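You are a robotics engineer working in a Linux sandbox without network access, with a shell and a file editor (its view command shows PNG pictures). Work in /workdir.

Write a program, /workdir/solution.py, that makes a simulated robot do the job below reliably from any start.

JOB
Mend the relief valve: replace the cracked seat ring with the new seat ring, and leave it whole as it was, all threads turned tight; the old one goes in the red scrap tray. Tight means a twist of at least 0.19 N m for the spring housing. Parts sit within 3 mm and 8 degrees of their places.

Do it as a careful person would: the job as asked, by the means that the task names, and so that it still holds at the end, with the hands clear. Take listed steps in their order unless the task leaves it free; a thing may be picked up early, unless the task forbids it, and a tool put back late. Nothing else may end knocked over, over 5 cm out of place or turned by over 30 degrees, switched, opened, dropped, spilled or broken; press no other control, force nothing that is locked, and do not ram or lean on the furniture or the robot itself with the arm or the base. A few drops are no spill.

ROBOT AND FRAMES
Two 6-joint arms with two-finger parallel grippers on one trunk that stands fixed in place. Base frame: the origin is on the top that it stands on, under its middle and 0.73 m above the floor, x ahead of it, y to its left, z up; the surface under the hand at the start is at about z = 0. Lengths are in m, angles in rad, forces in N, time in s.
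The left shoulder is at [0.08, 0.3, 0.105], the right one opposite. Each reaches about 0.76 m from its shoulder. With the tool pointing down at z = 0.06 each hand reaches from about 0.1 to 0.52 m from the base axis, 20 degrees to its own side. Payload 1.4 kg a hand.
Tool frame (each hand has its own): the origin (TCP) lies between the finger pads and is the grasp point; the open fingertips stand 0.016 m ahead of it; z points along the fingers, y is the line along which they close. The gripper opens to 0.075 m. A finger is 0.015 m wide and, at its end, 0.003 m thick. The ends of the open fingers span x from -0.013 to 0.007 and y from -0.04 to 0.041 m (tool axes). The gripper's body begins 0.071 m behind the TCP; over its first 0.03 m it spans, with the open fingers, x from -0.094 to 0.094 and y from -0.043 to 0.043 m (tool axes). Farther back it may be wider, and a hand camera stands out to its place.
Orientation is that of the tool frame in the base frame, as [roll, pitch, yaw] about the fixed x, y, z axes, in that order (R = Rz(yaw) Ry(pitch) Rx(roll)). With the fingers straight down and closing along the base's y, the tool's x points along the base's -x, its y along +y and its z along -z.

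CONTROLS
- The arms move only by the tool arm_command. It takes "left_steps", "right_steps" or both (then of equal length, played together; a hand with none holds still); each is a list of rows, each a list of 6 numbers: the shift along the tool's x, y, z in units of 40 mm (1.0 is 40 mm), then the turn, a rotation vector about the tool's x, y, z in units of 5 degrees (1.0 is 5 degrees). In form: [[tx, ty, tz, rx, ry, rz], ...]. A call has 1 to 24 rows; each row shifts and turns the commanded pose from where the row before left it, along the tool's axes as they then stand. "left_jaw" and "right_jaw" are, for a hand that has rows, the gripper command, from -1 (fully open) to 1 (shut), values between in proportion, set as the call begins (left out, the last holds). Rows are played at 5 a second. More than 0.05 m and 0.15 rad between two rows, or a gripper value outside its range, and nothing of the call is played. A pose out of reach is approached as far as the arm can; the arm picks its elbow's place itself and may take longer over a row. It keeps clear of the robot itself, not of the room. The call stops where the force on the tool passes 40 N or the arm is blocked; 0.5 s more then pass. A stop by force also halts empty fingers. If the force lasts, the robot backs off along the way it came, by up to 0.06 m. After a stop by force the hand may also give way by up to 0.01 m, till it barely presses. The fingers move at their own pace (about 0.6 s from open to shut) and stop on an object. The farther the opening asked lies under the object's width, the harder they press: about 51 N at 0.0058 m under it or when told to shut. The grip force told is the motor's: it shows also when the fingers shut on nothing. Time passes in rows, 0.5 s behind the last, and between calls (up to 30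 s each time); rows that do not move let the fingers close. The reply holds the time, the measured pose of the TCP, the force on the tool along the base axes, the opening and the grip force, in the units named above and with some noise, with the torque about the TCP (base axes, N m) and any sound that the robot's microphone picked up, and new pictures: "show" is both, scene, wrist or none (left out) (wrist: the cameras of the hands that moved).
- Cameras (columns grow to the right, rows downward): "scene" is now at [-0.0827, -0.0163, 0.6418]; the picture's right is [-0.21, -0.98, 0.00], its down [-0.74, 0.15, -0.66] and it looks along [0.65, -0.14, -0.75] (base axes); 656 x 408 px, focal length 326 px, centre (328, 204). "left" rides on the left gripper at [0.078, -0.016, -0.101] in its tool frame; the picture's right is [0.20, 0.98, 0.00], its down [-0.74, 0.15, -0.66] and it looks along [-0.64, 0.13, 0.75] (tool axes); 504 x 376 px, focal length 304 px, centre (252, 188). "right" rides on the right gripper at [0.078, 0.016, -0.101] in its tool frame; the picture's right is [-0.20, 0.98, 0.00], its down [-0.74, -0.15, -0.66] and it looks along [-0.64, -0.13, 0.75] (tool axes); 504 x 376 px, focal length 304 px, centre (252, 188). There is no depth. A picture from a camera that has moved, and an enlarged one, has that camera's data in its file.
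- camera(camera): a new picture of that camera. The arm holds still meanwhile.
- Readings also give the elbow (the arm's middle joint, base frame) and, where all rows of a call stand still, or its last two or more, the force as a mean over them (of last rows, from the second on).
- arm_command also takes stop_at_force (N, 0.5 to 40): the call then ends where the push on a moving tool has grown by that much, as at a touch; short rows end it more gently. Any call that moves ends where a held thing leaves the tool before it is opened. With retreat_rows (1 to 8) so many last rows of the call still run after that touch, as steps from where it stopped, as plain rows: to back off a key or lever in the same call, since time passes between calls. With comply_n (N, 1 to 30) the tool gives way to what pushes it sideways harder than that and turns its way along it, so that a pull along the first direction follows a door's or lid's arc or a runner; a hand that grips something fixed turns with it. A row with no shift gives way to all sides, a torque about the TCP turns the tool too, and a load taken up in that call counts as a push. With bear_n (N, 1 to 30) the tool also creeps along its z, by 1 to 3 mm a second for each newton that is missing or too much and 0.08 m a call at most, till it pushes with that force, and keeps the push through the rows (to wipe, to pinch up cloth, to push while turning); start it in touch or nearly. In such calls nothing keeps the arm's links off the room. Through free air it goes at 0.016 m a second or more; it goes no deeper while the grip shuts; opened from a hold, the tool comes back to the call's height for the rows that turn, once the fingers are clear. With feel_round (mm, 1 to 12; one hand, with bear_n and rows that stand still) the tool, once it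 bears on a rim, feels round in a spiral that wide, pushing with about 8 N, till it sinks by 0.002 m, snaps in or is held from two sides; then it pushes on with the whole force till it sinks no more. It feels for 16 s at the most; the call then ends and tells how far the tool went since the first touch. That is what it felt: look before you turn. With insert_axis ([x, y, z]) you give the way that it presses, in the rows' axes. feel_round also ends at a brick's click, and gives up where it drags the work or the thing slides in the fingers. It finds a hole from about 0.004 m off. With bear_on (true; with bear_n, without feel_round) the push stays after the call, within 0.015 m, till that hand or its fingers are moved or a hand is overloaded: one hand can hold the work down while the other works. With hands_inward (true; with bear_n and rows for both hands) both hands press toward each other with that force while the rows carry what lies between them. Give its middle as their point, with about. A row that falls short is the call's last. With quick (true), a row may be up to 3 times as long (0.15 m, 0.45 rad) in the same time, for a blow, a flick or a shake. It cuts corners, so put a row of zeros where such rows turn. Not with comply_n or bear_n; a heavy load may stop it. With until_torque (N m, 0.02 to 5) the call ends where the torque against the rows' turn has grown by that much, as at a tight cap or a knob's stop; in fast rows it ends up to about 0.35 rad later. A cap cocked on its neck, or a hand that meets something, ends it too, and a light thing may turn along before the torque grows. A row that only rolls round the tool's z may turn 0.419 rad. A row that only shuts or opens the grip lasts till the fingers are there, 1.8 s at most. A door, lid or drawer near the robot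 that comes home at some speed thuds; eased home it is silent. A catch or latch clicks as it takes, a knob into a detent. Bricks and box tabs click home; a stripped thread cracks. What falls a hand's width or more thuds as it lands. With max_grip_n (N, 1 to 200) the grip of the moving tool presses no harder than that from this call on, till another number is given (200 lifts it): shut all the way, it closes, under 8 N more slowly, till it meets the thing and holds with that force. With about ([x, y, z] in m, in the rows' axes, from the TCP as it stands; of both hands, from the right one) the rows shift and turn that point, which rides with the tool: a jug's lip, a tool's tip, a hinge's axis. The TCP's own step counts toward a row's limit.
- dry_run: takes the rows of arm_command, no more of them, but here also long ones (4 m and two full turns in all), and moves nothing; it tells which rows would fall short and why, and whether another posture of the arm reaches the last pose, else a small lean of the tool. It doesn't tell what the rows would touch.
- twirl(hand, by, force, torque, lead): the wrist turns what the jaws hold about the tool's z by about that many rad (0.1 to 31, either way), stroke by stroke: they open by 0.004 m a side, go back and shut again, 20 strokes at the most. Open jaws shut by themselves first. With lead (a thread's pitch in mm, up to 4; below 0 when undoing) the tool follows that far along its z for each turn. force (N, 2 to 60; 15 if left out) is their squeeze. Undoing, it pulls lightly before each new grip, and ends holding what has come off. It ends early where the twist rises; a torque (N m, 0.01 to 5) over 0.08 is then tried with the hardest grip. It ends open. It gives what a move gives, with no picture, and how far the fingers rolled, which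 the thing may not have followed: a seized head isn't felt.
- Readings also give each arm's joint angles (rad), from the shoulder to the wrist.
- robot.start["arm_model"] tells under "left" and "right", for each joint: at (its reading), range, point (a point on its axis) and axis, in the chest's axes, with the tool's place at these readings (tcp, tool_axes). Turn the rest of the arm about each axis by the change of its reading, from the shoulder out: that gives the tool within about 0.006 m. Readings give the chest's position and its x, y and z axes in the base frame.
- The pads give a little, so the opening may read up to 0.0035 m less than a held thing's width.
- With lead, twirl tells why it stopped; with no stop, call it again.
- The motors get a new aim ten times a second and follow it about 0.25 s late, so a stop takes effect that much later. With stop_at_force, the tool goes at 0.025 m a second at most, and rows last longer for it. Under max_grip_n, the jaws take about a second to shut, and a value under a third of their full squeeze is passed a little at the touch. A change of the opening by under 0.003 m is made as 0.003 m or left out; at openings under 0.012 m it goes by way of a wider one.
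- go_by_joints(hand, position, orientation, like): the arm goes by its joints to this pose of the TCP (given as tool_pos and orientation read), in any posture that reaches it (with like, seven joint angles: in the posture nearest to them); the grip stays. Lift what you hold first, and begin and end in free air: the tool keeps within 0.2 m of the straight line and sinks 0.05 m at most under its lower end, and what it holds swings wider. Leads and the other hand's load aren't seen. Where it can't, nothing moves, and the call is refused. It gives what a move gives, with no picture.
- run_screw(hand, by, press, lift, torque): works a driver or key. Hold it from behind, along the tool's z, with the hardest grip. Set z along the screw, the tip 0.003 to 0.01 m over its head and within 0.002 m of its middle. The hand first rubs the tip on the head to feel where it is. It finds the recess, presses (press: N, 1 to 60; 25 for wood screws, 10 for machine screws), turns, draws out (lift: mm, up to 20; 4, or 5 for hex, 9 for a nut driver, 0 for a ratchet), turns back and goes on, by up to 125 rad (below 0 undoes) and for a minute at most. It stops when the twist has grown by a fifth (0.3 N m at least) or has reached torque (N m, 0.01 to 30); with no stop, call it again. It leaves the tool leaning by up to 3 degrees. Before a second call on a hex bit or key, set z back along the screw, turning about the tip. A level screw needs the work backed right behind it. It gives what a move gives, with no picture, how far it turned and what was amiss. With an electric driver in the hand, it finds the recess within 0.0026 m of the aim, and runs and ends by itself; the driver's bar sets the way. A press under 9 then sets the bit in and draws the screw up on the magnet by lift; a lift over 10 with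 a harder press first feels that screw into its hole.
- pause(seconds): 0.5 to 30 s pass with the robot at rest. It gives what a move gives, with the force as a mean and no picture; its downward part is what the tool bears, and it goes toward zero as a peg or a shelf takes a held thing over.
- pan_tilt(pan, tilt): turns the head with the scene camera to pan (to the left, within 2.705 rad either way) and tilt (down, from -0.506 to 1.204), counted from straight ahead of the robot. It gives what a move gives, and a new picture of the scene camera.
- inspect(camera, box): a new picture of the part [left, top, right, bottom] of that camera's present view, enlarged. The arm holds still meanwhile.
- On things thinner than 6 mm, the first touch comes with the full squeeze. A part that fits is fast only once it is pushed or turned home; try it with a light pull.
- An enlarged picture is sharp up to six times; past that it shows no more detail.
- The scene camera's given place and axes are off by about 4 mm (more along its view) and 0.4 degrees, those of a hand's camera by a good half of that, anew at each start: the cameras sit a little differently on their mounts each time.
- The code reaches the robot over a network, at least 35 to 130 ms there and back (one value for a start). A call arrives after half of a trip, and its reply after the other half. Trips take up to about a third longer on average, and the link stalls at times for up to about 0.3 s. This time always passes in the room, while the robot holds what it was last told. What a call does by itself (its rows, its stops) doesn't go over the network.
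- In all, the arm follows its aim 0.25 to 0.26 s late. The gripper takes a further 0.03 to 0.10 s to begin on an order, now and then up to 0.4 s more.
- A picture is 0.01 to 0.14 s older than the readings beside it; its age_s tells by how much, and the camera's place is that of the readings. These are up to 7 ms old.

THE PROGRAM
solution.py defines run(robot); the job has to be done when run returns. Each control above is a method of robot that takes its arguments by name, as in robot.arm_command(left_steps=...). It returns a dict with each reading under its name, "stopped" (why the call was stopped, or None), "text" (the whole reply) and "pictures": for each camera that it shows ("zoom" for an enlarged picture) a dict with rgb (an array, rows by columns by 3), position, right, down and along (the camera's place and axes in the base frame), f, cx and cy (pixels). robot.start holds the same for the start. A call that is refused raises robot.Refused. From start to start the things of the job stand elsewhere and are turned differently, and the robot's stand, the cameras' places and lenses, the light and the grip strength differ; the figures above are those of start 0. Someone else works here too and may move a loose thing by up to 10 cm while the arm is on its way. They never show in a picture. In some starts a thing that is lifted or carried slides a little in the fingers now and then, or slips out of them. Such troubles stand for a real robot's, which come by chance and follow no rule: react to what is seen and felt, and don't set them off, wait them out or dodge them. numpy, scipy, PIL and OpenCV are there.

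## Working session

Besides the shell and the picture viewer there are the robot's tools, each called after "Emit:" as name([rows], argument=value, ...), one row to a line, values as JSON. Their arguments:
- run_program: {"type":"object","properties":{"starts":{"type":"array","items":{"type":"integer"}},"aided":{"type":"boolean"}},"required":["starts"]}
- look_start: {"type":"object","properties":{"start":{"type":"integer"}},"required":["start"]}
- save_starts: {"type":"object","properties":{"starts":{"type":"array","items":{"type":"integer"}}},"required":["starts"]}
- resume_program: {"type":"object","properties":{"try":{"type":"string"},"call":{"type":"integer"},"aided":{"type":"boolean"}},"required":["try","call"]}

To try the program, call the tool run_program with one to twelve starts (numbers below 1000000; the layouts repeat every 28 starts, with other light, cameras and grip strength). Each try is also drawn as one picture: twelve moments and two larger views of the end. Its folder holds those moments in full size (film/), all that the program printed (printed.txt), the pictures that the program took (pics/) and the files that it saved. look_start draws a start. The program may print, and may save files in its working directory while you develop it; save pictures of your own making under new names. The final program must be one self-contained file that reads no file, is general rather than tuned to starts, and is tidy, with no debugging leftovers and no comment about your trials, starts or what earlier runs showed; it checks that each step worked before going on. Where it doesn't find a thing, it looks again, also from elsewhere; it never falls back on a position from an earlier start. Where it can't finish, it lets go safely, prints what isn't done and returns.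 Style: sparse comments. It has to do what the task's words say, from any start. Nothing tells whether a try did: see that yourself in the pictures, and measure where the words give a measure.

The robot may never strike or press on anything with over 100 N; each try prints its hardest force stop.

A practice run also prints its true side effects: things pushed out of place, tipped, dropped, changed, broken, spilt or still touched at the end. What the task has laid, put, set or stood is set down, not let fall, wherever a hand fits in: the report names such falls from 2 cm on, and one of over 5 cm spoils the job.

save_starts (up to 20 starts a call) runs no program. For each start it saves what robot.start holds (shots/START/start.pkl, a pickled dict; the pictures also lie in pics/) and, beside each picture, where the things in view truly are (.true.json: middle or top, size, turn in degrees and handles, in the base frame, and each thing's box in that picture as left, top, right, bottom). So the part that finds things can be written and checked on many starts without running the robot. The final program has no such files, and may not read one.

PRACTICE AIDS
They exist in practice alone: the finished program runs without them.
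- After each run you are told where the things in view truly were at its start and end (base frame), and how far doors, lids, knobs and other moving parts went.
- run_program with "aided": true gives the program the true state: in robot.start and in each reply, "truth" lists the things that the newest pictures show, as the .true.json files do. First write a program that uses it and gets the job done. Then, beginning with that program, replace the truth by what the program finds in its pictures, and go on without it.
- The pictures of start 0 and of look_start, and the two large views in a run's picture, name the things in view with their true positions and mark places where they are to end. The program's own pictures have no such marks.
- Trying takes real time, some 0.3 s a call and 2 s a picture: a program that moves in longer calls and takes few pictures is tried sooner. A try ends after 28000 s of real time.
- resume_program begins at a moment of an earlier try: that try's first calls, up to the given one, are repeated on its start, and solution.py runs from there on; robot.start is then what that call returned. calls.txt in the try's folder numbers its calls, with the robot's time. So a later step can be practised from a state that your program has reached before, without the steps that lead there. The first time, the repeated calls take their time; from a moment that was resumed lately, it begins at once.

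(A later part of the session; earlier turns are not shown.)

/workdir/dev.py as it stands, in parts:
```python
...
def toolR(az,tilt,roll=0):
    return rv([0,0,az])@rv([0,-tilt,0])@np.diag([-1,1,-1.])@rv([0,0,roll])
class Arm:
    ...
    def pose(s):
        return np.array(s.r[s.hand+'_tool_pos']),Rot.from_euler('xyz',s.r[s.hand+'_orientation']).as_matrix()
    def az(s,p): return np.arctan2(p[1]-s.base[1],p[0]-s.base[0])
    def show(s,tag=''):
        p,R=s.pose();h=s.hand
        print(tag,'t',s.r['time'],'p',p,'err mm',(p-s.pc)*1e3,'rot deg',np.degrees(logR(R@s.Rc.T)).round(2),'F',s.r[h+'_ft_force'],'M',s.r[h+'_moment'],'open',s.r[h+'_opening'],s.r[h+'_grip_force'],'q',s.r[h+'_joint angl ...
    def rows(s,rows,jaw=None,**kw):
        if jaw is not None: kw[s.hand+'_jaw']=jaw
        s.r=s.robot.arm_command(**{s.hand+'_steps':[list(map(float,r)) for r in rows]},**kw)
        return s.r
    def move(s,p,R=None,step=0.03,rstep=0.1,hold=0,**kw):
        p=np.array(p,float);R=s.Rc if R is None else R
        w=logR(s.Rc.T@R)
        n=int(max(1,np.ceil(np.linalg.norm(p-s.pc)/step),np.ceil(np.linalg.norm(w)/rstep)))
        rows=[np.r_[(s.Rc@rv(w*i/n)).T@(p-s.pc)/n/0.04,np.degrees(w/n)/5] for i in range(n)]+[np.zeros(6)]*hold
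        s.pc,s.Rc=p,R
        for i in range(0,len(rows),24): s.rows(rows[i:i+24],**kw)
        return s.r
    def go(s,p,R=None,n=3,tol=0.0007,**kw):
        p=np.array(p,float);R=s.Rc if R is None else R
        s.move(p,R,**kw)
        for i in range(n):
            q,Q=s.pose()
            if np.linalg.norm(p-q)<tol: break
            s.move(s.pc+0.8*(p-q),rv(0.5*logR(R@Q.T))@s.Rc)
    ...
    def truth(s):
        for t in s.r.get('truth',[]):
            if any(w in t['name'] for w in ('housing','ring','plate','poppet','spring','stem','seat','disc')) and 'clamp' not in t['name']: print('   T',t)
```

Emit:
run_program(starts=[1], aided=true)

```text
start 1: the program ran to its end; ended at 122 s after 69 calls; force stops 0; side effects: none; picture: runs/005_start1/film.png
truly, at the start (base frame, m): new seat ring middle [0.235, 0.106, 0.006], turned 126.0 degrees; spring housing middle [0.33, 0.18, 0.097], turned -90.0 degrees; scrap top [0.329, -0.14, 0.004], turned -97.0 degrees; ear defenders middle [0.42, -0.31, 0.041], turned -78.0 degrees; small parts board middle [0.34, 0.4, 0.015], turned -90.0 degrees; red scrap tray middle [0.329, -0.14, 0.018], turned -97.0 degrees; relief valve leaflet middle [0.56, 0.105, 0.133], turned -101.0 degrees; hex key set middle [0.54, 0.6, 0.014], turned -80.0 degrees; spring clamp middle [0.369, 0.7, 0.012], turned -20.0 degrees
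truly, at the end (base frame, m): new seat ring middle [0.235, 0.106, 0.006], turned 126.0 degrees; spring housing middle [0.33, 0.18, 0.102], turned 13.0 degrees; scrap top [0.329, -0.14, 0.004], turned -97.0 degrees; ear defenders middle [0.42, -0.31, 0.041], turned -78.0 degrees; red scrap tray middle [0.329, -0.14, 0.018], turned -97.0 degrees; relief valve leaflet middle [0.56, 0.105, 0.133], turned -101.0 degrees; small parts board middle [0.34, 0.4, 0.015], turned -90.0 degrees
 None
open t 105.1 p [0.3309 0.1795 0.1316] err mm [ 0.9 -0.5 -1.4] rot deg [ 0.39  0.35 -0.98] F [3.8, -1.6, 1.6] M [0.07, 0.03, -0.11] open 0.0746 0.0 q [0.276, 0.126, 0.0, 1.663, 1.36, 1.576, 1.34] stop None
   T {'name': 'new seat ring', 'centre': [0.235, 0.106, 0.006], 'size': [0.025, 0.025, 0.012], 'yaw': 126.0, 'tilt': 0, 'foot_top_z': [0.0, 0.012]}
   T {'name': 'spring housing', 'centre': [0.33, 0.18, 0.101], 'size': [0.045, 0.045, 0.093], 'yaw': -158.0, 'tilt': 0, 'foot_top_z': [0.054, 0.147]}
back t 110.6 p [0.3303 0.182  0.1327] err mm [ 0.3  2.  -1.3] rot deg [0.64 0.6  1.01] F [3.7, -1.8, 1.0] M [0.05, 0.03, 0.06] open 0.0746 0.1 q [0.559, 0.126, 0.0, 1.662, 1.368, 1.574, -1.34] stop None
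grip t 113.0 p [0.3289 0.1816 0.1326] err mm [-1.1  1.6 -1.4] rot deg [0.72 0.82 0.73] F [3.3, 0.0, 1.4] M [-0.04, 0.03, 0.02] open 0.0436 21.7 q [0.562, 0.126, 0.0, 1.665, 1.372, 1.573, -1.344] stop None
  turn 1.20 t 114.1 p [0.3283 0.1826 0.132 ] err mm [-1.7  2.6 -2. ] rot deg [ 0.41  0.07 -0.99] F [-4.1, 2.3, -0.4] M [0.03, 0.02, -0.1] open 0.0433 20.9 q [0.55, 0.15, 0.0, 1.637, 1.36, 1.578, -1.087] stop None
  turn 0.75 t 115.5 p [0.3284 0.1817 0.1323] err mm [-1.6  1.7 -1.7] rot deg [ 0.45 -0.04 -1.  ] F [-2.3, 0.8, -0.1] M [-0.02, 0.23, -0.1] open 0.0433 21.0 q [0.513, 0.209, 0.0, 1.566, 1.368, 1.578, -0.674] stop None
  turn 0.00 t 117.2 p [0.3286 0.18   0.1319] err mm [-1.4  0.  -2.1] rot deg [ 0.34 -0.03 -1.22] F [-4.0, 2.8, -0.3] M [-0.32, 0.21, -0.13] open 0.0433 21.1 q [0.424, 0.255, 0.0, 1.511, 1.377, 1.576, -0.016] stop None
  turn -0.75 t 119.0 p [0.3304 0.1797 0.132 ] err mm [ 0.4 -0.3 -2. ] rot deg [ 0.14  0.23 -0.81] F [6.3, -1.6, 2.4] M [0.11, 0.2, -0.16] open 0.0433 19.9 q [0.328, 0.225, 0.0, 1.546, 1.375, 1.571, 0.646] stop None
  turn -1.50 t 120.7 p [0.3316 0.1804 0.132 ] err mm [ 1.6  0.4 -2. ] rot deg [ 0.18  0.33 -0.87] F [1.9, -0.2, 0.2] M [-0.18, -0.53, -0.13] open 0.0433 20.6 q [0.272, 0.127, 0.0, 1.662, 1.36, 1.573, 1.337] stop None
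open t 121.7 p [0.3317 0.1803 0.1321] err mm [ 1.7  0.3 -1.9] rot deg [ 0.25  0.23 -0.58] F [2.6, -1.1, 0.7] M [0.07, -0.02, -0.05] open 0.075 0.1 q [0.272, 0.124, 0.0, 1.665, 1.358, 1.574, 1.344] stop None
   T {'name': 'new seat ring', 'centre': [0.235, 0.106, 0.006], 'size': [0.025, 0.025, 0.012], 'yaw': 126.0, 'tilt': 0, 'foot_top_z': [0.0, 0.012]}
   T {'name': 'spring housing', 'centre': [0.33, 0.18, 0.102], 'size': [0.045, 0.045, 0.093], 'yaw': 13.0, 'tilt': 0, 'foot_top_z': [0.055, 0.148]}
```

```bash
cd /workdir; grep -v 'new seat' runs/005_start1/printed.txt | sed 's/ q \[.*//' | cut -c1-200 | head -80
```

```text
up t 1.6 p [0.3295 0.2958 0.1985] err mm [-0.5  0.8 -1.5] rot deg [-0.45  0.57 -0.16] F [3.3, 0.4, 3.2] M [-0.08, 0.1, -0.02] open 0.075 0.1
look t 3.1 p [0.2881 0.2022 0.1733] err mm [3.7906 1.8931 3.3   ] rot deg [-0.54 -1.01  0.65] F [-2.4, 2.0, -1.0] M [0.01, -0.05, 0.07] open 0.075 0.2
look t 4.3 p [0.3316 0.1807 0.155 ] err mm [1.6 0.7 0. ] rot deg [-0.12 -0.51  0.27] F [-5.8, 2.5, -4.3] M [-0.08, -0.09, -0.02] open 0.075 0.1
look t 7.3 p [0.3288 0.1795 0.1254] err mm [-0.88  1.34 -3.56] rot deg [0.51 1.18 0.03] F [5.6, -2.3, 0.6] M [0.04, 0.03, 0.02] open 0.075 0.1
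back t 10.3 p [0.3285 0.1822 0.1252] err mm [-1.5  2.2 -2.8] rot deg [0.55 0.87 0.61] F [-1.3, 1.2, -0.9] M [0.02, -0.06, 0.07] open 0.075 0.1
grip t 12.6 p [0.3285 0.1817 0.1253] err mm [-1.5  1.7 -2.7] rot deg [0.46 0.78 0.5 ] F [0.5, -0.6, -0.4] M [0.02, 0.05, 0.08] open 0.0444 22.7
  turn 1.20 t 13.8 p [0.3283 0.1808 0.1254] err mm [-1.7  0.8 -2.6] rot deg [ 0.12  0.08 -3.  ] F [-3.9, 2.4, 0.9] M [0.05, 0.07, -0.43] open 0.0433 23.3
  turn 0.75 t 15.1 p [0.3287 0.1803 0.1254] err mm [-1.3  0.3 -2.6] rot deg [ 0.09  0.07 -1.45] F [-6.2, 4.9, -0.1] M [-0.3, 0.26, -0.11] open 0.0433 23.0
  turn 0.00 t 16.9 p [0.3299 0.1799 0.1252] err mm [-0.1 -0.1 -2.8] rot deg [-0.19 -0.36 -1.11] F [0.0, -0.1, 0.3] M [0.0, -0.02, -0.15] open 0.0433 23.5
  turn -0.75 t 18.6 p [0.3318 0.1799 0.1252] err mm [ 1.8 -0.1 -2.8] rot deg [ 0.25  0.81 -1.73] F [3.4, 0.1, 1.2] M [-0.37, -0.11, -0.17] open 0.0433 22.9
  turn -1.50 t 20.4 p [0.3328 0.1817 0.1252] err mm [ 2.8  1.7 -2.8] rot deg [ 0.84  0.1  -1.15] F [7.5, -1.5, 2.3] M [-0.03, 0.08, -0.13] open 0.0433 23.0
open t 21.4 p [0.3325 0.1813 0.1253] err mm [ 2.5  1.3 -2.7] rot deg [ 0.74  0.16 -0.75] F [3.0, -1.5, 1.4] M [0.07, -0.03, -0.07] open 0.075 0.1
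   T {'name': 'spring housing', 'centre': [0.33, 0.18, 0.097], 'size': [0.045, 0.045, 0.093], 'yaw': 73.0, 'tilt': 0, 'foot_top_z': [0.051, 0.144]}
back t 26.9 p [0.3311 0.1813 0.1278] err mm [ 1.1  1.3 -1.2] rot deg [0.47 0.48 0.73] F [4.1, -3.7, 2.5] M [0.08, 0.05, 0.08] open 0.075 0.1
grip t 29.2 p [0.3291 0.1819 0.1273] err mm [-0.9  1.9 -1.7] rot deg [0.72 0.81 0.44] F [3.8, -1.6, 2.5] M [0.05, 0.28, 0.06] open 0.0447 22.0
  turn 1.20 t 30.4 p [0.3284 0.1823 0.1273] err mm [-1.6  2.3 -1.7] rot deg [ 0.69 -0.02 -1.22] F [-2.1, 1.6, -0.4] M [-0.06, 0.13, -0.1] open 0.0447 21.7
  turn 0.75 t 31.7 p [0.3279 0.1818 0.1272] err mm [-2.1  1.8 -1.8] rot deg [ 0.49 -0.14 -1.57] F [-1.4, 2.7, -0.5] M [0.02, 0.26, -0.17] open 0.0447 22.2
  turn 0.00 t 33.5 p [0.3287 0.1804 0.127 ] err mm [-1.3  0.4 -2. ] rot deg [ 0.08 -0.04 -1.17] F [-2.8, 0.6, 0.8] M [0.11, 0.01, -0.12] open 0.0447 21.8
  turn -0.75 t 35.2 p [0.3304 0.1796 0.1273] err mm [ 0.4 -0.4 -1.7] rot deg [ 0.03  0.55 -1.1 ] F [8.5, -3.7, 3.2] M [0.24, 0.21, -0.15] open 0.0447 21.4
  turn -1.50 t 37.0 p [0.332  0.18   0.1272] err mm [ 2.   0.  -1.8] rot deg [ 0.3  -0.06 -1.27] F [5.6, -1.7, 2.9] M [0.0, 0.08, -0.13] open 0.0447 22.3
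open t 37.9 p [0.3305 0.1805 0.126 ] err mm [ 0.5  0.5 -3. ] rot deg [ 0.38  0.22 -1.1 ] F [2.6, 0.0, 1.8] M [0.05, -0.02, -0.05] open 0.0746 0.1
   T {'name': 'spring housing', 'centre': [0.33, 0.18, 0.098], 'size': [0.045, 0.045, 0.093], 'yaw': -116.0, 'tilt': 0, 'foot_top_z': [0.052, 0.145]}
back t 43.5 p [0.3296 0.1822 0.1289] err mm [-0.4  2.2 -1.1] rot deg [0.64 0.6  1.01] F [0.4, -0.5, -0.4] M [0.04, -0.03, 0.09] open 0.0746 0.1
grip t 45.9 p [0.3291 0.1822 0.1289] err mm [-0.9  2.2 -1.1] rot deg [0.72 0.82 0.61] F [3.4, -0.9, 1.7] M [0.02, 0.22, 0.03] open 0.0449 21.4
  turn 1.20 t 47.6 p [0.3286 0.1826 0.1283] err mm [-1.4  2.6 -1.7] rot deg [ 0.51 -0.12 -0.65] F [-3.7, 1.9, 0.0] M [-0.04, -0.23, -0.1] open 0.0447 22.7
  turn 0.75 t 49.0 p [0.3279 0.1822 0.1282] err mm [-2.1  2.2 -1.8] rot deg [ 0.62  0.3  -0.77] F [-5.2, 3.1, 0.2] M [-0.01, -0.14, -0.09] open 0.0447 21.9
  turn 0.00 t 50.7 p [0.3282 0.181  0.1282] err mm [-1.8  1.  -1.8] rot deg [ 0.36  0.02 -1.05] F [-5.6, 0.9, 0.0] M [-0.01, -0.01, -0.14] open 0.0447 22.7
  turn -0.75 t 52.5 p [0.3303 0.1797 0.1282] err mm [ 0.3 -0.3 -1.8] rot deg [ 0.25  0.81 -1.27] F [4.8, -1.0, 1.1] M [-0.25, -0.11, -0.09] open 0.0447 21.8
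  turn -1.50 t 54.2 p [0.3314 0.1799 0.1281] err mm [ 1.4 -0.1 -1.9] rot deg [ 0.25  0.1  -1.1 ] F [4.1, -1.1, 2.7] M [-0.03, -0.06, -0.12] open 0.0447 21.9
open t 55.2 p [0.3313 0.18   0.128 ] err mm [ 1.3  0.  -2. ] rot deg [ 0.3  0.2 -1.1] F [3.1, -1.7, 1.1] M [-0.02, 0.0, -0.08] open 0.0746 0.1
   T {'name': 'spring housing', 'centre': [0.33, 0.18, 0.099], 'size': [0.045, 0.045, 0.093], 'yaw': 52.0, 'tilt': 0, 'foot_top_z': [0.052, 0.145]}
back t 60.9 p [0.3305 0.1827 0.1306] err mm [ 0.5  2.7 -0.4] rot deg [0.53 0.64 0.9 ] F [0.6, -0.8, 0.0] M [0.06, 0.02, 0.09] open 0.0746 0.1
grip t 63.2 p [0.3295 0.183  0.1303] err mm [-0.5  3.  -0.7] rot deg [0.72 0.82 0.61] F [3.0, -1.1, 2.1] M [-0.04, 0.0, 0.01] open 0.0436 21.6
  turn 1.20 t 64.4 p [0.3289 0.1837 0.1299] err mm [-1.1  3.7 -1.1] rot deg [ 0.8  -0.07 -1.  ] F [-5.2, 5.1, 0.4] M [-0.11, -0.01, -0.11] open 0.0433 20.9
  turn 0.75 t 65.7 p [0.3273 0.1827 0.1299] err mm [-2.7  2.7 -1.1] rot deg [ 0.88  0.27 -1.05] F [-6.3, 6.2, -0.3] M [-0.23, -0.1, -0.13] open 0.0433 20.7
  turn 0.00 t 67.5 p [0.3277 0.1813 0.13  ] err mm [-2.3  1.3 -1. ] rot deg [ 0.53  0.39 -0.94] F [-6.0, 2.1, 0.7] M [-0.04, -0.06, -0.1] open 0.0433 21.0
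  turn -0.75 t 69.2 p [0.3291 0.1793 0.13  ] err mm [-0.9 -0.7 -1. ] rot deg [ 0.18  0.84 -1.39] F [5.7, -2.0, 3.2] M [-0.25, 0.16, -0.13] open 0.0433 20.2
  turn -1.50 t 71.0 p [0.3312 0.1793 0.1299] err mm [ 1.2 -0.7 -1.1] rot deg [-0.16  0.19 -0.76] F [6.0, -1.4, 4.1] M [0.01, 0.26, -0.16] open 0.0433 20.5
open t 71.9 p [0.3311 0.1792 0.1298] err mm [ 1.1 -0.8 -1.2] rot deg [-0.05  0.26 -0.47] F [2.0, -1.4, 1.1] M [0.0, -0.04, -0.06] open 0.075 0.0
   T {'name': 'spring housing', 'centre': [0.33, 0.18, 0.099], 'size': [0.045, 0.045, 0.093], 'yaw': -136.0, 'tilt': 0, 'foot_top_z': [0.053, 0.146]}
back t 77.5 p [0.3298 0.1819 0.1313] err mm [-0.2  1.9 -0.7] rot deg [0.2  0.57 1.01] F [6.1, -3.0, 2.5] M [0.03, 0.07, 0.06] open 0.075 0.0
grip t 79.8 p [0.3289 0.1817 0.1312] err mm [-1.1  1.7 -0.8] rot deg [0.3  0.84 0.49] F [2.2, -2.0, 1.1] M [0.03, -0.03, 0.05] open 0.0447 21.7
  turn 1.20 t 81.0 p [0.3284 0.1821 0.131 ] err mm [-1.6  2.1 -1. ] rot deg [ 0.29  0.08 -0.99] F [-2.9, 0.7, 0.6] M [0.02, -0.06, -0.1] open 0.0447 22.0
  turn 0.75 t 82.3 p [0.328  0.1816 0.1307] err mm [-2.   1.6 -1.3] rot deg [ 0.19 -0.02 -1.05] F [-4.6, 4.0, 1.5] M [0.03, -0.15, -0.11] open 0.0447 21.6
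  turn 0.00 t 84.1 p [0.3287 0.1807 0.1308] err mm [-1.3  0.7 -1.2] rot deg [ 0.26  0.07 -0.82] F [-2.8, -1.0, 0.0] M [-0.11, -0.02, -0.09] open 0.0447 21.2
  turn -0.75 t 85.8 p [0.3309 0.1796 0.1308] err mm [ 0.9 -0.4 -1.2] rot deg [-0.   0.3 -1.1] F [0.9, -1.2, 1.1] M [0.15, 0.13, -0.14] open 0.0447 21.6
  turn -1.50 t 87.6 p [0.332  0.1806 0.1309] err mm [ 2.   0.6 -1.1] rot deg [ 0.35  0.04 -1.04] F [7.5, -1.9, 2.4] M [0.0, 0.0, -0.13] open 0.0447 22.1
open t 88.5 p [0.332  0.1806 0.1308] err mm [ 2.   0.6 -1.2] rot deg [ 0.4   0.14 -0.98] F [4.1, -1.5, 1.7] M [0.03, 0.03, -0.1] open 0.0746 0.0
   T {'name': 'spring housing', 'centre': [0.33, 0.18, 0.1], 'size': [0.045, 0.045, 0.093], 'yaw': 34.0, 'tilt': 0, 'foot_top_z': [0.054, 0.147]}
back t 94.0 p [0.331  0.1823 0.1323] err mm [ 1.   2.3 -0.7] rot deg [0.51 0.58 0.73] F [5.3, -4.4, 3.4] M [0.06, 0.03, 0.07] open 0.0746 0.2
grip t 96.4 p [0.3292 0.1827 0.1324] err mm [-0.8  2.7 -0.6] rot deg [0.65 0.96 0.67] F [3.4, -1.0, 0.8] M [-0.01, 0.16, 0.06] open 0.0449 22.1
  turn 1.20 t 97.5 p [0.3286 0.1827 0.132 ] err mm [-1.4  2.7 -1. ] rot deg [ 0.62 -0.13 -1.  ] F [-0.2, 2.2, -0.7] M [0.0, 0.19, -0.14] open 0.0447 21.0
  turn 0.75 t 98.9 p [0.3277 0.1826 0.1322] err mm [-2.3  2.6 -0.8] rot deg [ 0.61  0.03 -1.05] F [-3.0, 1.0, 0.9] M [0.11, -0.04, -0.13] open 0.0447 20.8
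  turn 0.00 t 100.6 p [0.3276 0.1809 0.1318] err mm [-2.4  0.9 -1.2] rot deg [ 0.41  0.13 -1.23] F [-7.4, 0.8, 0.3] M [0.14, -0.04, -0.11] open 0.0447 20.7
  turn -0.75 t 102.4 p [0.3295 0.1796 0.1319] err mm [-0.5 -0.4 -1.1] rot deg [ 0.21  0.92 -1.22] F [2.1, -0.4, -0.4] M [-0.23, -0.09, -0.14] open 0.0447 20.8
  turn -1.50 t 104.2 p [0.3313 0.1794 0.1317] err mm [ 1.3 -0.6 -1.3] rot deg [ 0.44  0.45 -0.98] F [1.7, -0.9, 0.6] M [-0.26, -0.3, -0.13] open 0.0447 21.0
open t 105.1 p [0.3309 0.1795 0.1316] err mm [ 0.9 -0.5 -1.4] rot deg [ 0.39  0.35 -0.98] F [3.8, -1.6, 1.6] M [0.07, 0.03, -0.11] open 0.0746 0.0
   T {'name': 'spring housing', 'centre': [0.33, 0.18, 0.101], 'size': [0.045, 0.045, 0.093], 'yaw': -158.0, 'tilt': 0, 'foot_top_z': [0.054, 0.147]}
back t 110.6 p [0.3303 0.182  0.1327] err mm [ 0.3  2.  -1.3] rot deg [0.64 0.6  1.01] F [3.7, -1.8, 1.0] M [0.05, 0.03, 0.06] open 0.0746 0.1
grip t 113.0 p [0.3289 0.1816 0.1326] err mm [-1.1  1.6 -1.4] rot deg [0.72 0.82 0.73] F [3.3, 0.0, 1.4] M [-0.04, 0.03, 0.02] open 0.0436 21.7
  turn 1.20 t 114.1 p [0.3283 0.1826 0.132 ] err mm [-1.7  2.6 -2. ] rot deg [ 0.41  0.07 -0.99] F [-4.1, 2.3, -0.4] M [0.03, 0.02, -0.1] open 0.0433 20.9
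  turn 0.75 t 115.5 p [0.3284 0.1817 0.1323] err mm [-1.6  1.7 -1.7] rot deg [ 0.45 -0.04 -1.  ] F [-2.3, 0.8, -0.1] M [-0.02, 0.23, -0.1] open 0.0433 21.0
  turn 0.00 t 117.2 p [0.3286 0.18   0.1319] err mm [-1.4  0.  -2.1] rot deg [ 0.34 -0.03 -1.22] F [-4.0, 2.8, -0.3] M [-0.32, 0.21, -0.13] open 0.0433 21.1
  turn -0.75 t 119.0 p [0.3304 0.1797 0.132 ] err mm [ 0.4 -0.3 -2. ] rot deg [ 0.14  0.23 -0.81] F [6.3, -1.6, 2.4] M [0.11, 0.2, -0.16] open 0.0433 19.9
  turn -1.50 t 120.7 p [0.3316 0.1804 0.132 ] err mm [ 1.6  0.4 -2. ] rot deg [ 0.18  0.33 -0.87] F [1.9, -0.2, 0.2] M [-0.18, -0.53, -0.13] open 0.0433 20.6
open t 121.7 p [0.3317 0.1803 0.1321] err mm [ 1.7  0.3 -1.9] rot deg [ 0.25  0.23 -0.58] F [2.6, -1.1, 0.7] M [0.07, -0.02, -0.05] open 0.075 0.1
   T {'name': 'spring housing', 'centre': [0.33, 0.18, 0.102], 'size': [0.045, 0.045, 0.093], 'yaw': 13.0, 'tilt': 0, 'foot_top_z': [0.055, 0.148]}
```

```bash
cd /workdir; cat > solution.py <<'EOF'
import sys,os
sys.path.insert(0,'/workdir')
from dev import *
def run(robot):
    a=Arm(robot,'left')
    V=np.array([0.33,0.18]);az=a.az(V);u=np.array([np.cos(az),np.sin(az)])
    a.pc=np.r_[V,0.134];a.Rc=toolR(az,0,-1.5)
    for k in range(8):
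        a.rows([np.zeros(6)]*1,jaw=1,max_grip_n=25);a.show('grip')
        z0=a.pose()[0][2]
        a.move(a.pc+[0,0,0.012],step=0.004,show='wrist');a.show('pull');a.truth()
        z1=a.pose()[0][2]
        a.move(a.pc-[0,0,0.012],step=0.004);a.show('down')
        a.rows([np.zeros(6)]*1,jaw=-1)
        if z1-z0>0.006: break
        a.move(a.pc,toolR(az,0,0),rstep=0.14)
        a.move(np.r_[V,0.134],toolR(az,0,1.5),rstep=0.14)
        a.rows([np.zeros(6)]*1,jaw=1,max_grip_n=25)
        for r in (0,-1.5):
            a.move(a.pc,toolR(az,0,r),rstep=0.14)
        a.show('turned')
    a.move(a.pc,toolR(az,0,0),rstep=0.14,show='both');a.truth()
EOF
```

```text
(no output)
```

Emit:
resume_program(try="runs/005_start1", call=69, aided=true)

```text
start 1: the program ran to its end; ended at 220 s after 50 calls; force stops 0; side effects: none; picture: runs/006_start1/film.png
truly, at the start (base frame, m): new seat ring middle [0.235, 0.106, 0.006], turned 126.0 degrees; spring housing middle [0.33, 0.18, 0.097], turned -90.0 degrees; scrap top [0.329, -0.14, 0.004], turned -97.0 degrees; ear defenders middle [0.42, -0.31, 0.041], turned -78.0 degrees; small parts board middle [0.34, 0.4, 0.015], turned -90.0 degrees; red scrap tray middle [0.329, -0.14, 0.018], turned -97.0 degrees; relief valve leaflet middle [0.56, 0.105, 0.133], turned -101.0 degrees; hex key set middle [0.54, 0.6, 0.014], turned -80.0 degrees; spring clamp middle [0.369, 0.7, 0.012], turned -20.0 degrees
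truly, at the end (base frame, m): new seat ring middle [0.235, 0.106, 0.006], turned 126.0 degrees; spring housing middle [0.33, 0.18, 0.103], turned 145.0 degrees; scrap top [0.329, -0.14, 0.004], turned -97.0 degrees; ear defenders middle [0.42, -0.31, 0.041], turned -78.0 degrees; red scrap tray middle [0.329, -0.14, 0.018], turned -97.0 degrees; relief valve leaflet middle [0.56, 0.105, 0.133], turned -101.0 degrees; small parts board middle [0.34, 0.4, 0.015], turned -90.0 degrees
 [ 0.28  0.28 -0.7 ] F [5.3, -2.7, 2.2] M [-0.01, -0.02, -0.09] open 0.0447 22.1 q [0.274, 0.131, 0.0, 1.656, 1.361, 1.574, 1.344] stop None
grip t 196.0 p [0.3325 0.1793 0.1327] err mm [ 2.5 -0.7 -1.3] rot deg [ 0.28  0.28 -0.81] F [4.0, -1.2, 1.5] M [0.03, 0.0, -0.06] open 0.0447 22.7 q [0.274, 0.131, 0.0, 1.656, 1.361, 1.574, 1.342] stop None
pull t 197.3 p [0.3313 0.1796 0.136 ] err mm [  1.3  -0.4 -10. ] rot deg [ 0.34  0.64 -0.3 ] F [-2.8, 1.0, -7.4] M [-0.05, -0.1, -0.07] open 0.0447 22.1 q [0.274, 0.129, 0.0, 1.644, 1.381, 1.573, 1.349] stop None
   T {'name': 'new seat ring', 'centre': [0.235, 0.106, 0.006], 'size': [0.025, 0.025, 0.012], 'yaw': 126.0, 'tilt': 0, 'foot_top_z': [0.0, 0.012]}
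   T {'name': 'spring housing', 'centre': [0.33, 0.18, 0.106], 'size': [0.045, 0.045, 0.093], 'yaw': -25.0, 'tilt': 1, 'foot_top_z': [0.059, 0.153]}
down t 198.7 p [0.332  0.1787 0.1325] err mm [ 2.  -1.3 -1.5] rot deg [ 0.2   0.13 -0.3 ] F [7.6, -1.0, 4.7] M [0.08, -0.01, -0.1] open 0.0447 22.5 q [0.276, 0.126, 0.0, 1.662, 1.358, 1.573, 1.353] stop None
turned t 213.0 p [0.3325 0.1789 0.1324] err mm [ 2.5 -1.1 -1.6] rot deg [ 0.23  0.18 -0.58] F [3.1, -1.3, 2.3] M [0.01, -0.11, -0.11] open 0.0447 22.6 q [0.276, 0.129, 0.0, 1.658, 1.36, 1.573, 1.346] stop None
grip t 213.8 p [0.3326 0.1789 0.1324] err mm [ 2.6 -1.1 -1.6] rot deg [ 0.25  0.23 -0.7 ] F [3.8, -1.1, 2.7] M [0.02, -0.05, -0.05] open 0.0447 22.4 q [0.276, 0.129, 0.0, 1.66, 1.358, 1.573, 1.346] stop None
pull t 215.1 p [0.3304 0.1799 0.1386] err mm [ 0.4 -0.1 -7.4] rot deg [ 0.37  0.69 -0.35] F [-2.5, 0.3, -5.3] M [-0.11, -0.06, -0.02] open 0.0447 22.7 q [0.274, 0.129, 0.0, 1.634, 1.393, 1.573, 1.349] stop None
   T {'name': 'new seat ring', 'centre': [0.235, 0.106, 0.006], 'size': [0.025, 0.025, 0.012], 'yaw': 126.0, 'tilt': 0, 'foot_top_z': [0.0, 0.012]}
   T {'name': 'spring housing', 'centre': [0.329, 0.18, 0.109], 'size': [0.045, 0.045, 0.093], 'yaw': 146.0, 'tilt': 2, 'foot_top_z': [0.062, 0.156]}
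down t 216.5 p [0.3316 0.1798 0.1324] err mm [ 1.6 -0.2 -1.6] rot deg [ 0.28  0.41 -0.41] F [3.7, -1.1, 2.7] M [-0.17, -0.16, -0.03] open 0.0447 22.1 q [0.274, 0.127, 0.0, 1.662, 1.361, 1.574, 1.349] stop None
   T {'name': 'new seat ring', 'centre': [0.235, 0.106, 0.006], 'size': [0.025, 0.025, 0.012], 'yaw': 126.0, 'tilt': 0, 'foot_top_z': [0.0, 0.012]}
   T {'name': 'spring housing', 'centre': [0.33, 0.18, 0.103], 'size': [0.045, 0.045, 0.093], 'yaw': 145.0, 'tilt': 0, 'foot_top_z': [0.056, 0.149]}
```

```bash
cd /workdir; d=$(ls -d runs/* | tail -1); grep -v 'new seat' $d/printed.txt | sed 's/ q \[.*//' | cut -c1-200 | head -80; tail -3 $d/calls.txt
```

```text
grip t 124.0 p [0.3316 0.1799 0.1323] err mm [ 1.6 -0.1 -1.7] rot deg [ 0.04  0.08 -0.18] F [0.7, -0.6, 0.1] M [-0.06, -0.05, -0.06] open 0.0436 22.3
pull t 125.4 p [0.3306 0.1803 0.1329] err mm [  0.6   0.3 -13.1] rot deg [ 0.32  0.84 -0.18] F [-5.9, -0.9, -11.3] M [-0.19, -0.29, -0.05] open 0.0436 21.9
   T {'name': 'spring housing', 'centre': [0.33, 0.18, 0.102], 'size': [0.045, 0.045, 0.093], 'yaw': 14.0, 'tilt': 0, 'foot_top_z': [0.055, 0.148]}
down t 126.8 p [0.3319 0.1797 0.1326] err mm [ 1.9 -0.3 -1.4] rot deg [ 0.29  0.54 -0.24] F [5.6, -1.2, 2.2] M [0.02, -0.01, -0.1] open 0.0436 21.7
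turned t 141.3 p [0.3324 0.1812 0.133 ] err mm [ 2.4  1.2 -1. ] rot deg [ 0.53  0.14 -0.75] F [4.0, -1.8, 3.2] M [-0.13, -0.2, -0.12] open 0.0447 21.5
grip t 142.1 p [0.3322 0.1813 0.1329] err mm [ 2.2  1.3 -1.1] rot deg [ 0.59  0.24 -0.75] F [2.5, -1.6, 1.8] M [0.01, -0.17, -0.11] open 0.0447 21.0
pull t 143.4 p [0.3311 0.1812 0.1333] err mm [  1.1   1.2 -12.7] rot deg [ 0.72  0.5  -0.58] F [-4.5, 1.6, -11.6] M [-0.23, -0.24, -0.08] open 0.0447 21.1
   T {'name': 'spring housing', 'centre': [0.33, 0.18, 0.102], 'size': [0.045, 0.045, 0.093], 'yaw': -175.0, 'tilt': 0, 'foot_top_z': [0.056, 0.149]}
down t 144.8 p [0.3325 0.1812 0.1325] err mm [ 2.5  1.2 -1.5] rot deg [ 0.59  0.24 -0.47] F [3.8, -1.6, 2.8] M [0.09, -0.07, -0.12] open 0.0447 21.1
turned t 159.2 p [0.3319 0.1794 0.1328] err mm [ 1.9 -0.6 -1.2] rot deg [ 0.22 -0.08 -0.58] F [6.0, -2.9, 4.1] M [-0.04, -0.02, -0.11] open 0.0447 22.3
grip t 159.9 p [0.3317 0.1795 0.1327] err mm [ 1.7 -0.5 -1.3] rot deg [ 0.25 -0.03 -0.58] F [3.7, -2.3, 2.5] M [0.09, -0.01, -0.06] open 0.0447 22.4
pull t 161.3 p [0.3302 0.1804 0.1372] err mm [ 0.2  0.4 -8.8] rot deg [ 0.33  0.38 -0.3 ] F [-2.1, 0.2, -6.0] M [-0.04, -0.13, -0.06] open 0.0447 21.9
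   T {'name': 'spring housing', 'centre': [0.33, 0.18, 0.107], 'size': [0.045, 0.045, 0.093], 'yaw': -5.0, 'tilt': 1, 'foot_top_z': [0.06, 0.154]}
down t 162.6 p [0.3316 0.1802 0.1327] err mm [ 1.6  0.2 -1.3] rot deg [ 0.2   0.13 -0.3 ] F [3.5, -1.9, 1.5] M [0.07, -0.01, -0.03] open 0.0447 21.8
turned t 176.9 p [0.3326 0.1797 0.1318] err mm [ 2.6 -0.3 -2.2] rot deg [ 0.33  0.38 -0.47] F [2.1, -1.0, 1.3] M [-0.04, -0.1, -0.04] open 0.0433 21.3
grip t 177.7 p [0.3327 0.1797 0.1318] err mm [ 2.7 -0.3 -2.2] rot deg [ 0.28  0.28 -0.58] F [3.0, -0.9, 1.0] M [0.08, -0.02, -0.08] open 0.0433 21.0
pull t 179.1 p [0.3316 0.1803 0.1361] err mm [ 1.6  0.3 -9.9] rot deg [ 0.44  0.58 -0.47] F [3.6, -0.5, -2.6] M [-0.04, -0.02, -0.03] open 0.0433 20.9
   T {'name': 'spring housing', 'centre': [0.33, 0.18, 0.107], 'size': [0.045, 0.045, 0.093], 'yaw': 164.0, 'tilt': 1, 'foot_top_z': [0.06, 0.154]}
down t 180.9 p [0.3321 0.1805 0.1316] err mm [ 2.1  0.5 -2.4] rot deg [ 0.3   0.07 -0.41] F [3.5, -1.4, 0.5] M [0.06, -0.03, -0.01] open 0.0433 23.3
turned t 195.2 p [0.3325 0.1793 0.1328] err mm [ 2.5 -0.7 -1.2] rot deg [ 0.28  0.28 -0.7 ] F [5.3, -2.7, 2.2] M [-0.01, -0.02, -0.09] open 0.0447 22.1
grip t 196.0 p [0.3325 0.1793 0.1327] err mm [ 2.5 -0.7 -1.3] rot deg [ 0.28  0.28 -0.81] F [4.0, -1.2, 1.5] M [0.03, 0.0, -0.06] open 0.0447 22.7
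pull t 197.3 p [0.3313 0.1796 0.136 ] err mm [  1.3  -0.4 -10. ] rot deg [ 0.34  0.64 -0.3 ] F [-2.8, 1.0, -7.4] M [-0.05, -0.1, -0.07] open 0.0447 22.1
   T {'name': 'spring housing', 'centre': [0.33, 0.18, 0.106], 'size': [0.045, 0.045, 0.093], 'yaw': -25.0, 'tilt': 1, 'foot_top_z': [0.059, 0.153]}
down t 198.7 p [0.332  0.1787 0.1325] err mm [ 2.  -1.3 -1.5] rot deg [ 0.2   0.13 -0.3 ] F [7.6, -1.0, 4.7] M [0.08, -0.01, -0.1] open 0.0447 22.5
turned t 213.0 p [0.3325 0.1789 0.1324] err mm [ 2.5 -1.1 -1.6] rot deg [ 0.23  0.18 -0.58] F [3.1, -1.3, 2.3] M [0.01, -0.11, -0.11] open 0.0447 22.6
grip t 213.8 p [0.3326 0.1789 0.1324] err mm [ 2.6 -1.1 -1.6] rot deg [ 0.25  0.23 -0.7 ] F [3.8, -1.1, 2.7] M [0.02, -0.05, -0.05] open 0.0447 22.4
pull t 215.1 p [0.3304 0.1799 0.1386] err mm [ 0.4 -0.1 -7.4] rot deg [ 0.37  0.69 -0.35] F [-2.5, 0.3, -5.3] M [-0.11, -0.06, -0.02] open 0.0447 22.7
   T {'name': 'spring housing', 'centre': [0.329, 0.18, 0.109], 'size': [0.045, 0.045, 0.093], 'yaw': 146.0, 'tilt': 2, 'foot_top_z': [0.062, 0.156]}
down t 216.5 p [0.3316 0.1798 0.1324] err mm [ 1.6 -0.2 -1.6] rot deg [ 0.28  0.41 -0.41] F [3.7, -1.1, 2.7] M [-0.17, -0.16, -0.03] open 0.0447 22.1
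   T {'name': 'spring housing', 'centre': [0.33, 0.18, 0.103], 'size': [0.045, 0.045, 0.093], 'yaw': 145.0, 'tilt': 0, 'foot_top_z': [0.056, 0.149]}
117 216.5 s arm_command
118 217.4 s arm_command
119 220.2 s arm_command
```

```bash
cd /workdir; cat > solution.py <<'EOF'
import sys,os
sys.path.insert(0,'/workdir')
from dev import *
def run(robot):
    a=Arm(robot,'left')
    V=np.array([0.33,0.18]);az=a.az(V);u=np.array([np.cos(az),np.sin(az)])
    a.pc=np.r_[V,0.134];a.Rc=toolR(az,0,0)
    a.go(np.r_[V,0.134],toolR(az,0.45));a.show('tilted')
    robot.camera(camera='left')
    a.rows([np.zeros(6)]*1,jaw=1,max_grip_n=30,show='wrist');a.show('grip')
    for k in range(5):
        a.move(a.pc+[0,0,0.022],step=0.006,show='wrist');a.show('lift');a.truth()
        a.r=robot.inspect(camera='scene',box=[215,140,325,235]);a.truth()
    a.move(np.r_[0.2,0.2,0.24],toolR(-0.5,0.45),step=0.015,show='both');a.show('away');a.truth()
    a.r=robot.inspect(camera='scene',box=[215,150,325,225]);a.truth()
    b=Arm(robot,'right')
    b.move([0.33,-0.25,0.2],toolR(0.3,0.6))
    az=b.az(V);u=np.array([np.cos(az),np.sin(az)])
    b.move(np.r_[V-0.1*u,0.16],toolR(az,0.6))
    b.move(np.r_[V-0.05*u,0.11],toolR(az,0.7),show='both');b.show();b.truth()
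    robot.inspect(camera='right',box=[152,80,352,230])
    robot.inspect(camera='right',box=[152,180,352,330])
    robot.inspect(camera='right',box=[152,0,352,150])
EOF
```

```text
(no output)
```

Emit:
resume_program(try="runs/006_start1", call=119, aided=true)

```text
start 1: the program ran to its end; ended at 242 s after 24 calls; force stops 0; side effects: rf bonnet is still touched; picture: runs/007_start1/film.png
truly, at the start (base frame, m): new seat ring middle [0.235, 0.106, 0.006], turned 126.0 degrees; spring housing middle [0.33, 0.18, 0.097], turned -90.0 degrees; scrap top [0.329, -0.14, 0.004], turned -97.0 degrees; ear defenders middle [0.42, -0.31, 0.041], turned -78.0 degrees; small parts board middle [0.34, 0.4, 0.015], turned -90.0 degrees; red scrap tray middle [0.329, -0.14, 0.018], turned -97.0 degrees; relief valve leaflet middle [0.56, 0.105, 0.133], turned -101.0 degrees; hex key set middle [0.54, 0.6, 0.014], turned -80.0 degrees; spring clamp middle [0.369, 0.7, 0.012], turned -20.0 degrees
truly, at the end (base frame, m): new seat ring middle [0.235, 0.106, 0.006], turned 126.0 degrees; valve poppet middle [0.33, 0.18, 0.101], turned -90.0 degrees; spring plate middle [0.33, 0.18, 0.086], turned -90.0 degrees; valve spring middle [0.33, 0.18, 0.105], turned -90.0 degrees; spring button middle [0.329, 0.18, 0.128], turned -90.0 degrees; spring housing middle [0.199, 0.199, 0.206], turned 140.0 degrees; cracked seat ring middle [0.33, 0.18, 0.068], turned -90.0 degrees; scrap top [0.329, -0.14, 0.004], turned -97.0 degrees; relief valve leaflet middle [0.56, 0.105, 0.133], turned -101.0 degrees; small parts board middle [0.34, 0.4, 0.015], turned -90.0 degrees; red scrap tray middle [0.329, -0.14, 0.018], turned -97.0 degrees
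093], 'yaw': 140.0, 'tilt': 1, 'foot_top_z': [0.16, 0.253]}
   T {'name': 'cracked seat ring', 'centre': [0.33, 0.18, 0.068], 'size': [0.025, 0.025, 0.012], 'yaw': -90.0, 'tilt': 0, 'foot_top_z': [0.062, 0.074]}
   T {'name': 'new seat ring', 'centre': [0.235, 0.106, 0.006], 'size': [0.025, 0.025, 0.012], 'yaw': 126.0, 'tilt': 0, 'foot_top_z': [0.0, 0.012]}
   T {'name': 'valve poppet', 'centre': [0.33, 0.18, 0.101], 'size': [0.028, 0.028, 0.063], 'yaw': -90.0, 'tilt': 0, 'foot_top_z': [0.069, 0.132]}
   T {'name': 'spring plate', 'centre': [0.33, 0.18, 0.086], 'size': [0.026, 0.026, 0.009], 'yaw': -90.0, 'tilt': 0, 'foot_top_z': [0.081, 0.09]}
   T {'name': 'valve spring', 'centre': [0.33, 0.18, 0.105], 'size': [0.023, 0.023, 0.035], 'yaw': -90.0, 'tilt': 0, 'foot_top_z': [0.087, 0.122]}
   T {'name': 'spring button', 'centre': [0.329, 0.18, 0.128], 'size': [0.026, 0.026, 0.018], 'yaw': -90.0, 'tilt': 0, 'foot_top_z': [0.119, 0.137]}
   T {'name': 'spring housing', 'centre': [0.2, 0.199, 0.206], 'size': [0.045, 0.045, 0.093], 'yaw': 140.0, 'tilt': 1, 'foot_top_z': [0.16, 0.253]}
   T {'name': 'cracked seat ring', 'centre': [0.33, 0.18, 0.068], 'size': [0.025, 0.025, 0.012], 'yaw': -90.0, 'tilt': 0, 'foot_top_z': [0.062, 0.074]}
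 t 241.8 p [0.3076 0.1349 0.1176] err mm [ 2.1131 -1.5212  7.6   ] rot deg [ 0.12 -0.15 -0.51] F [3.1, 5.3, 3.0] M [-0.13, 0.08, -0.07] open 0.075 0.2 q [1.054, 0.417, 0.0, 1.463, 0.559, 1.576, 0.003] stop None
   T {'name': 'new seat ring', 'centre': [0.235, 0.106, 0.006], 'size': [0.025, 0.025, 0.012], 'yaw': 126.0, 'tilt': 0, 'foot_top_z': [0.0, 0.012]}
   T {'name': 'valve poppet', 'centre': [0.33, 0.18, 0.101], 'size': [0.028, 0.028, 0.063], 'yaw': -90.0, 'tilt': 0, 'foot_top_z': [0.069, 0.132]}
   T {'name': 'spring plate', 'centre': [0.33, 0.18, 0.086], 'size': [0.026, 0.026, 0.009], 'yaw': -90.0, 'tilt': 0, 'foot_top_z': [0.081, 0.09]}
   T {'name': 'valve spring', 'centre': [0.33, 0.18, 0.105], 'size': [0.023, 0.023, 0.035], 'yaw': -90.0, 'tilt': 0, 'foot_top_z': [0.087, 0.122]}
   T {'name': 'spring button', 'centre': [0.329, 0.18, 0.128], 'size': [0.026, 0.026, 0.018], 'yaw': -90.0, 'tilt': 0, 'foot_top_z': [0.119, 0.137]}
   T {'name': 'spring housing', 'centre': [0.199, 0.199, 0.206], 'size': [0.045, 0.045, 0.093], 'yaw': 140.0, 'tilt': 1, 'foot_top_z': [0.159, 0.253]}
   T {'name': 'cracked seat ring', 'centre': [0.33, 0.18, 0.068], 'size': [0.025, 0.025, 0.012], 'yaw': -90.0, 'tilt': 0, 'foot_top_z': [0.062, 0.074]}
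```

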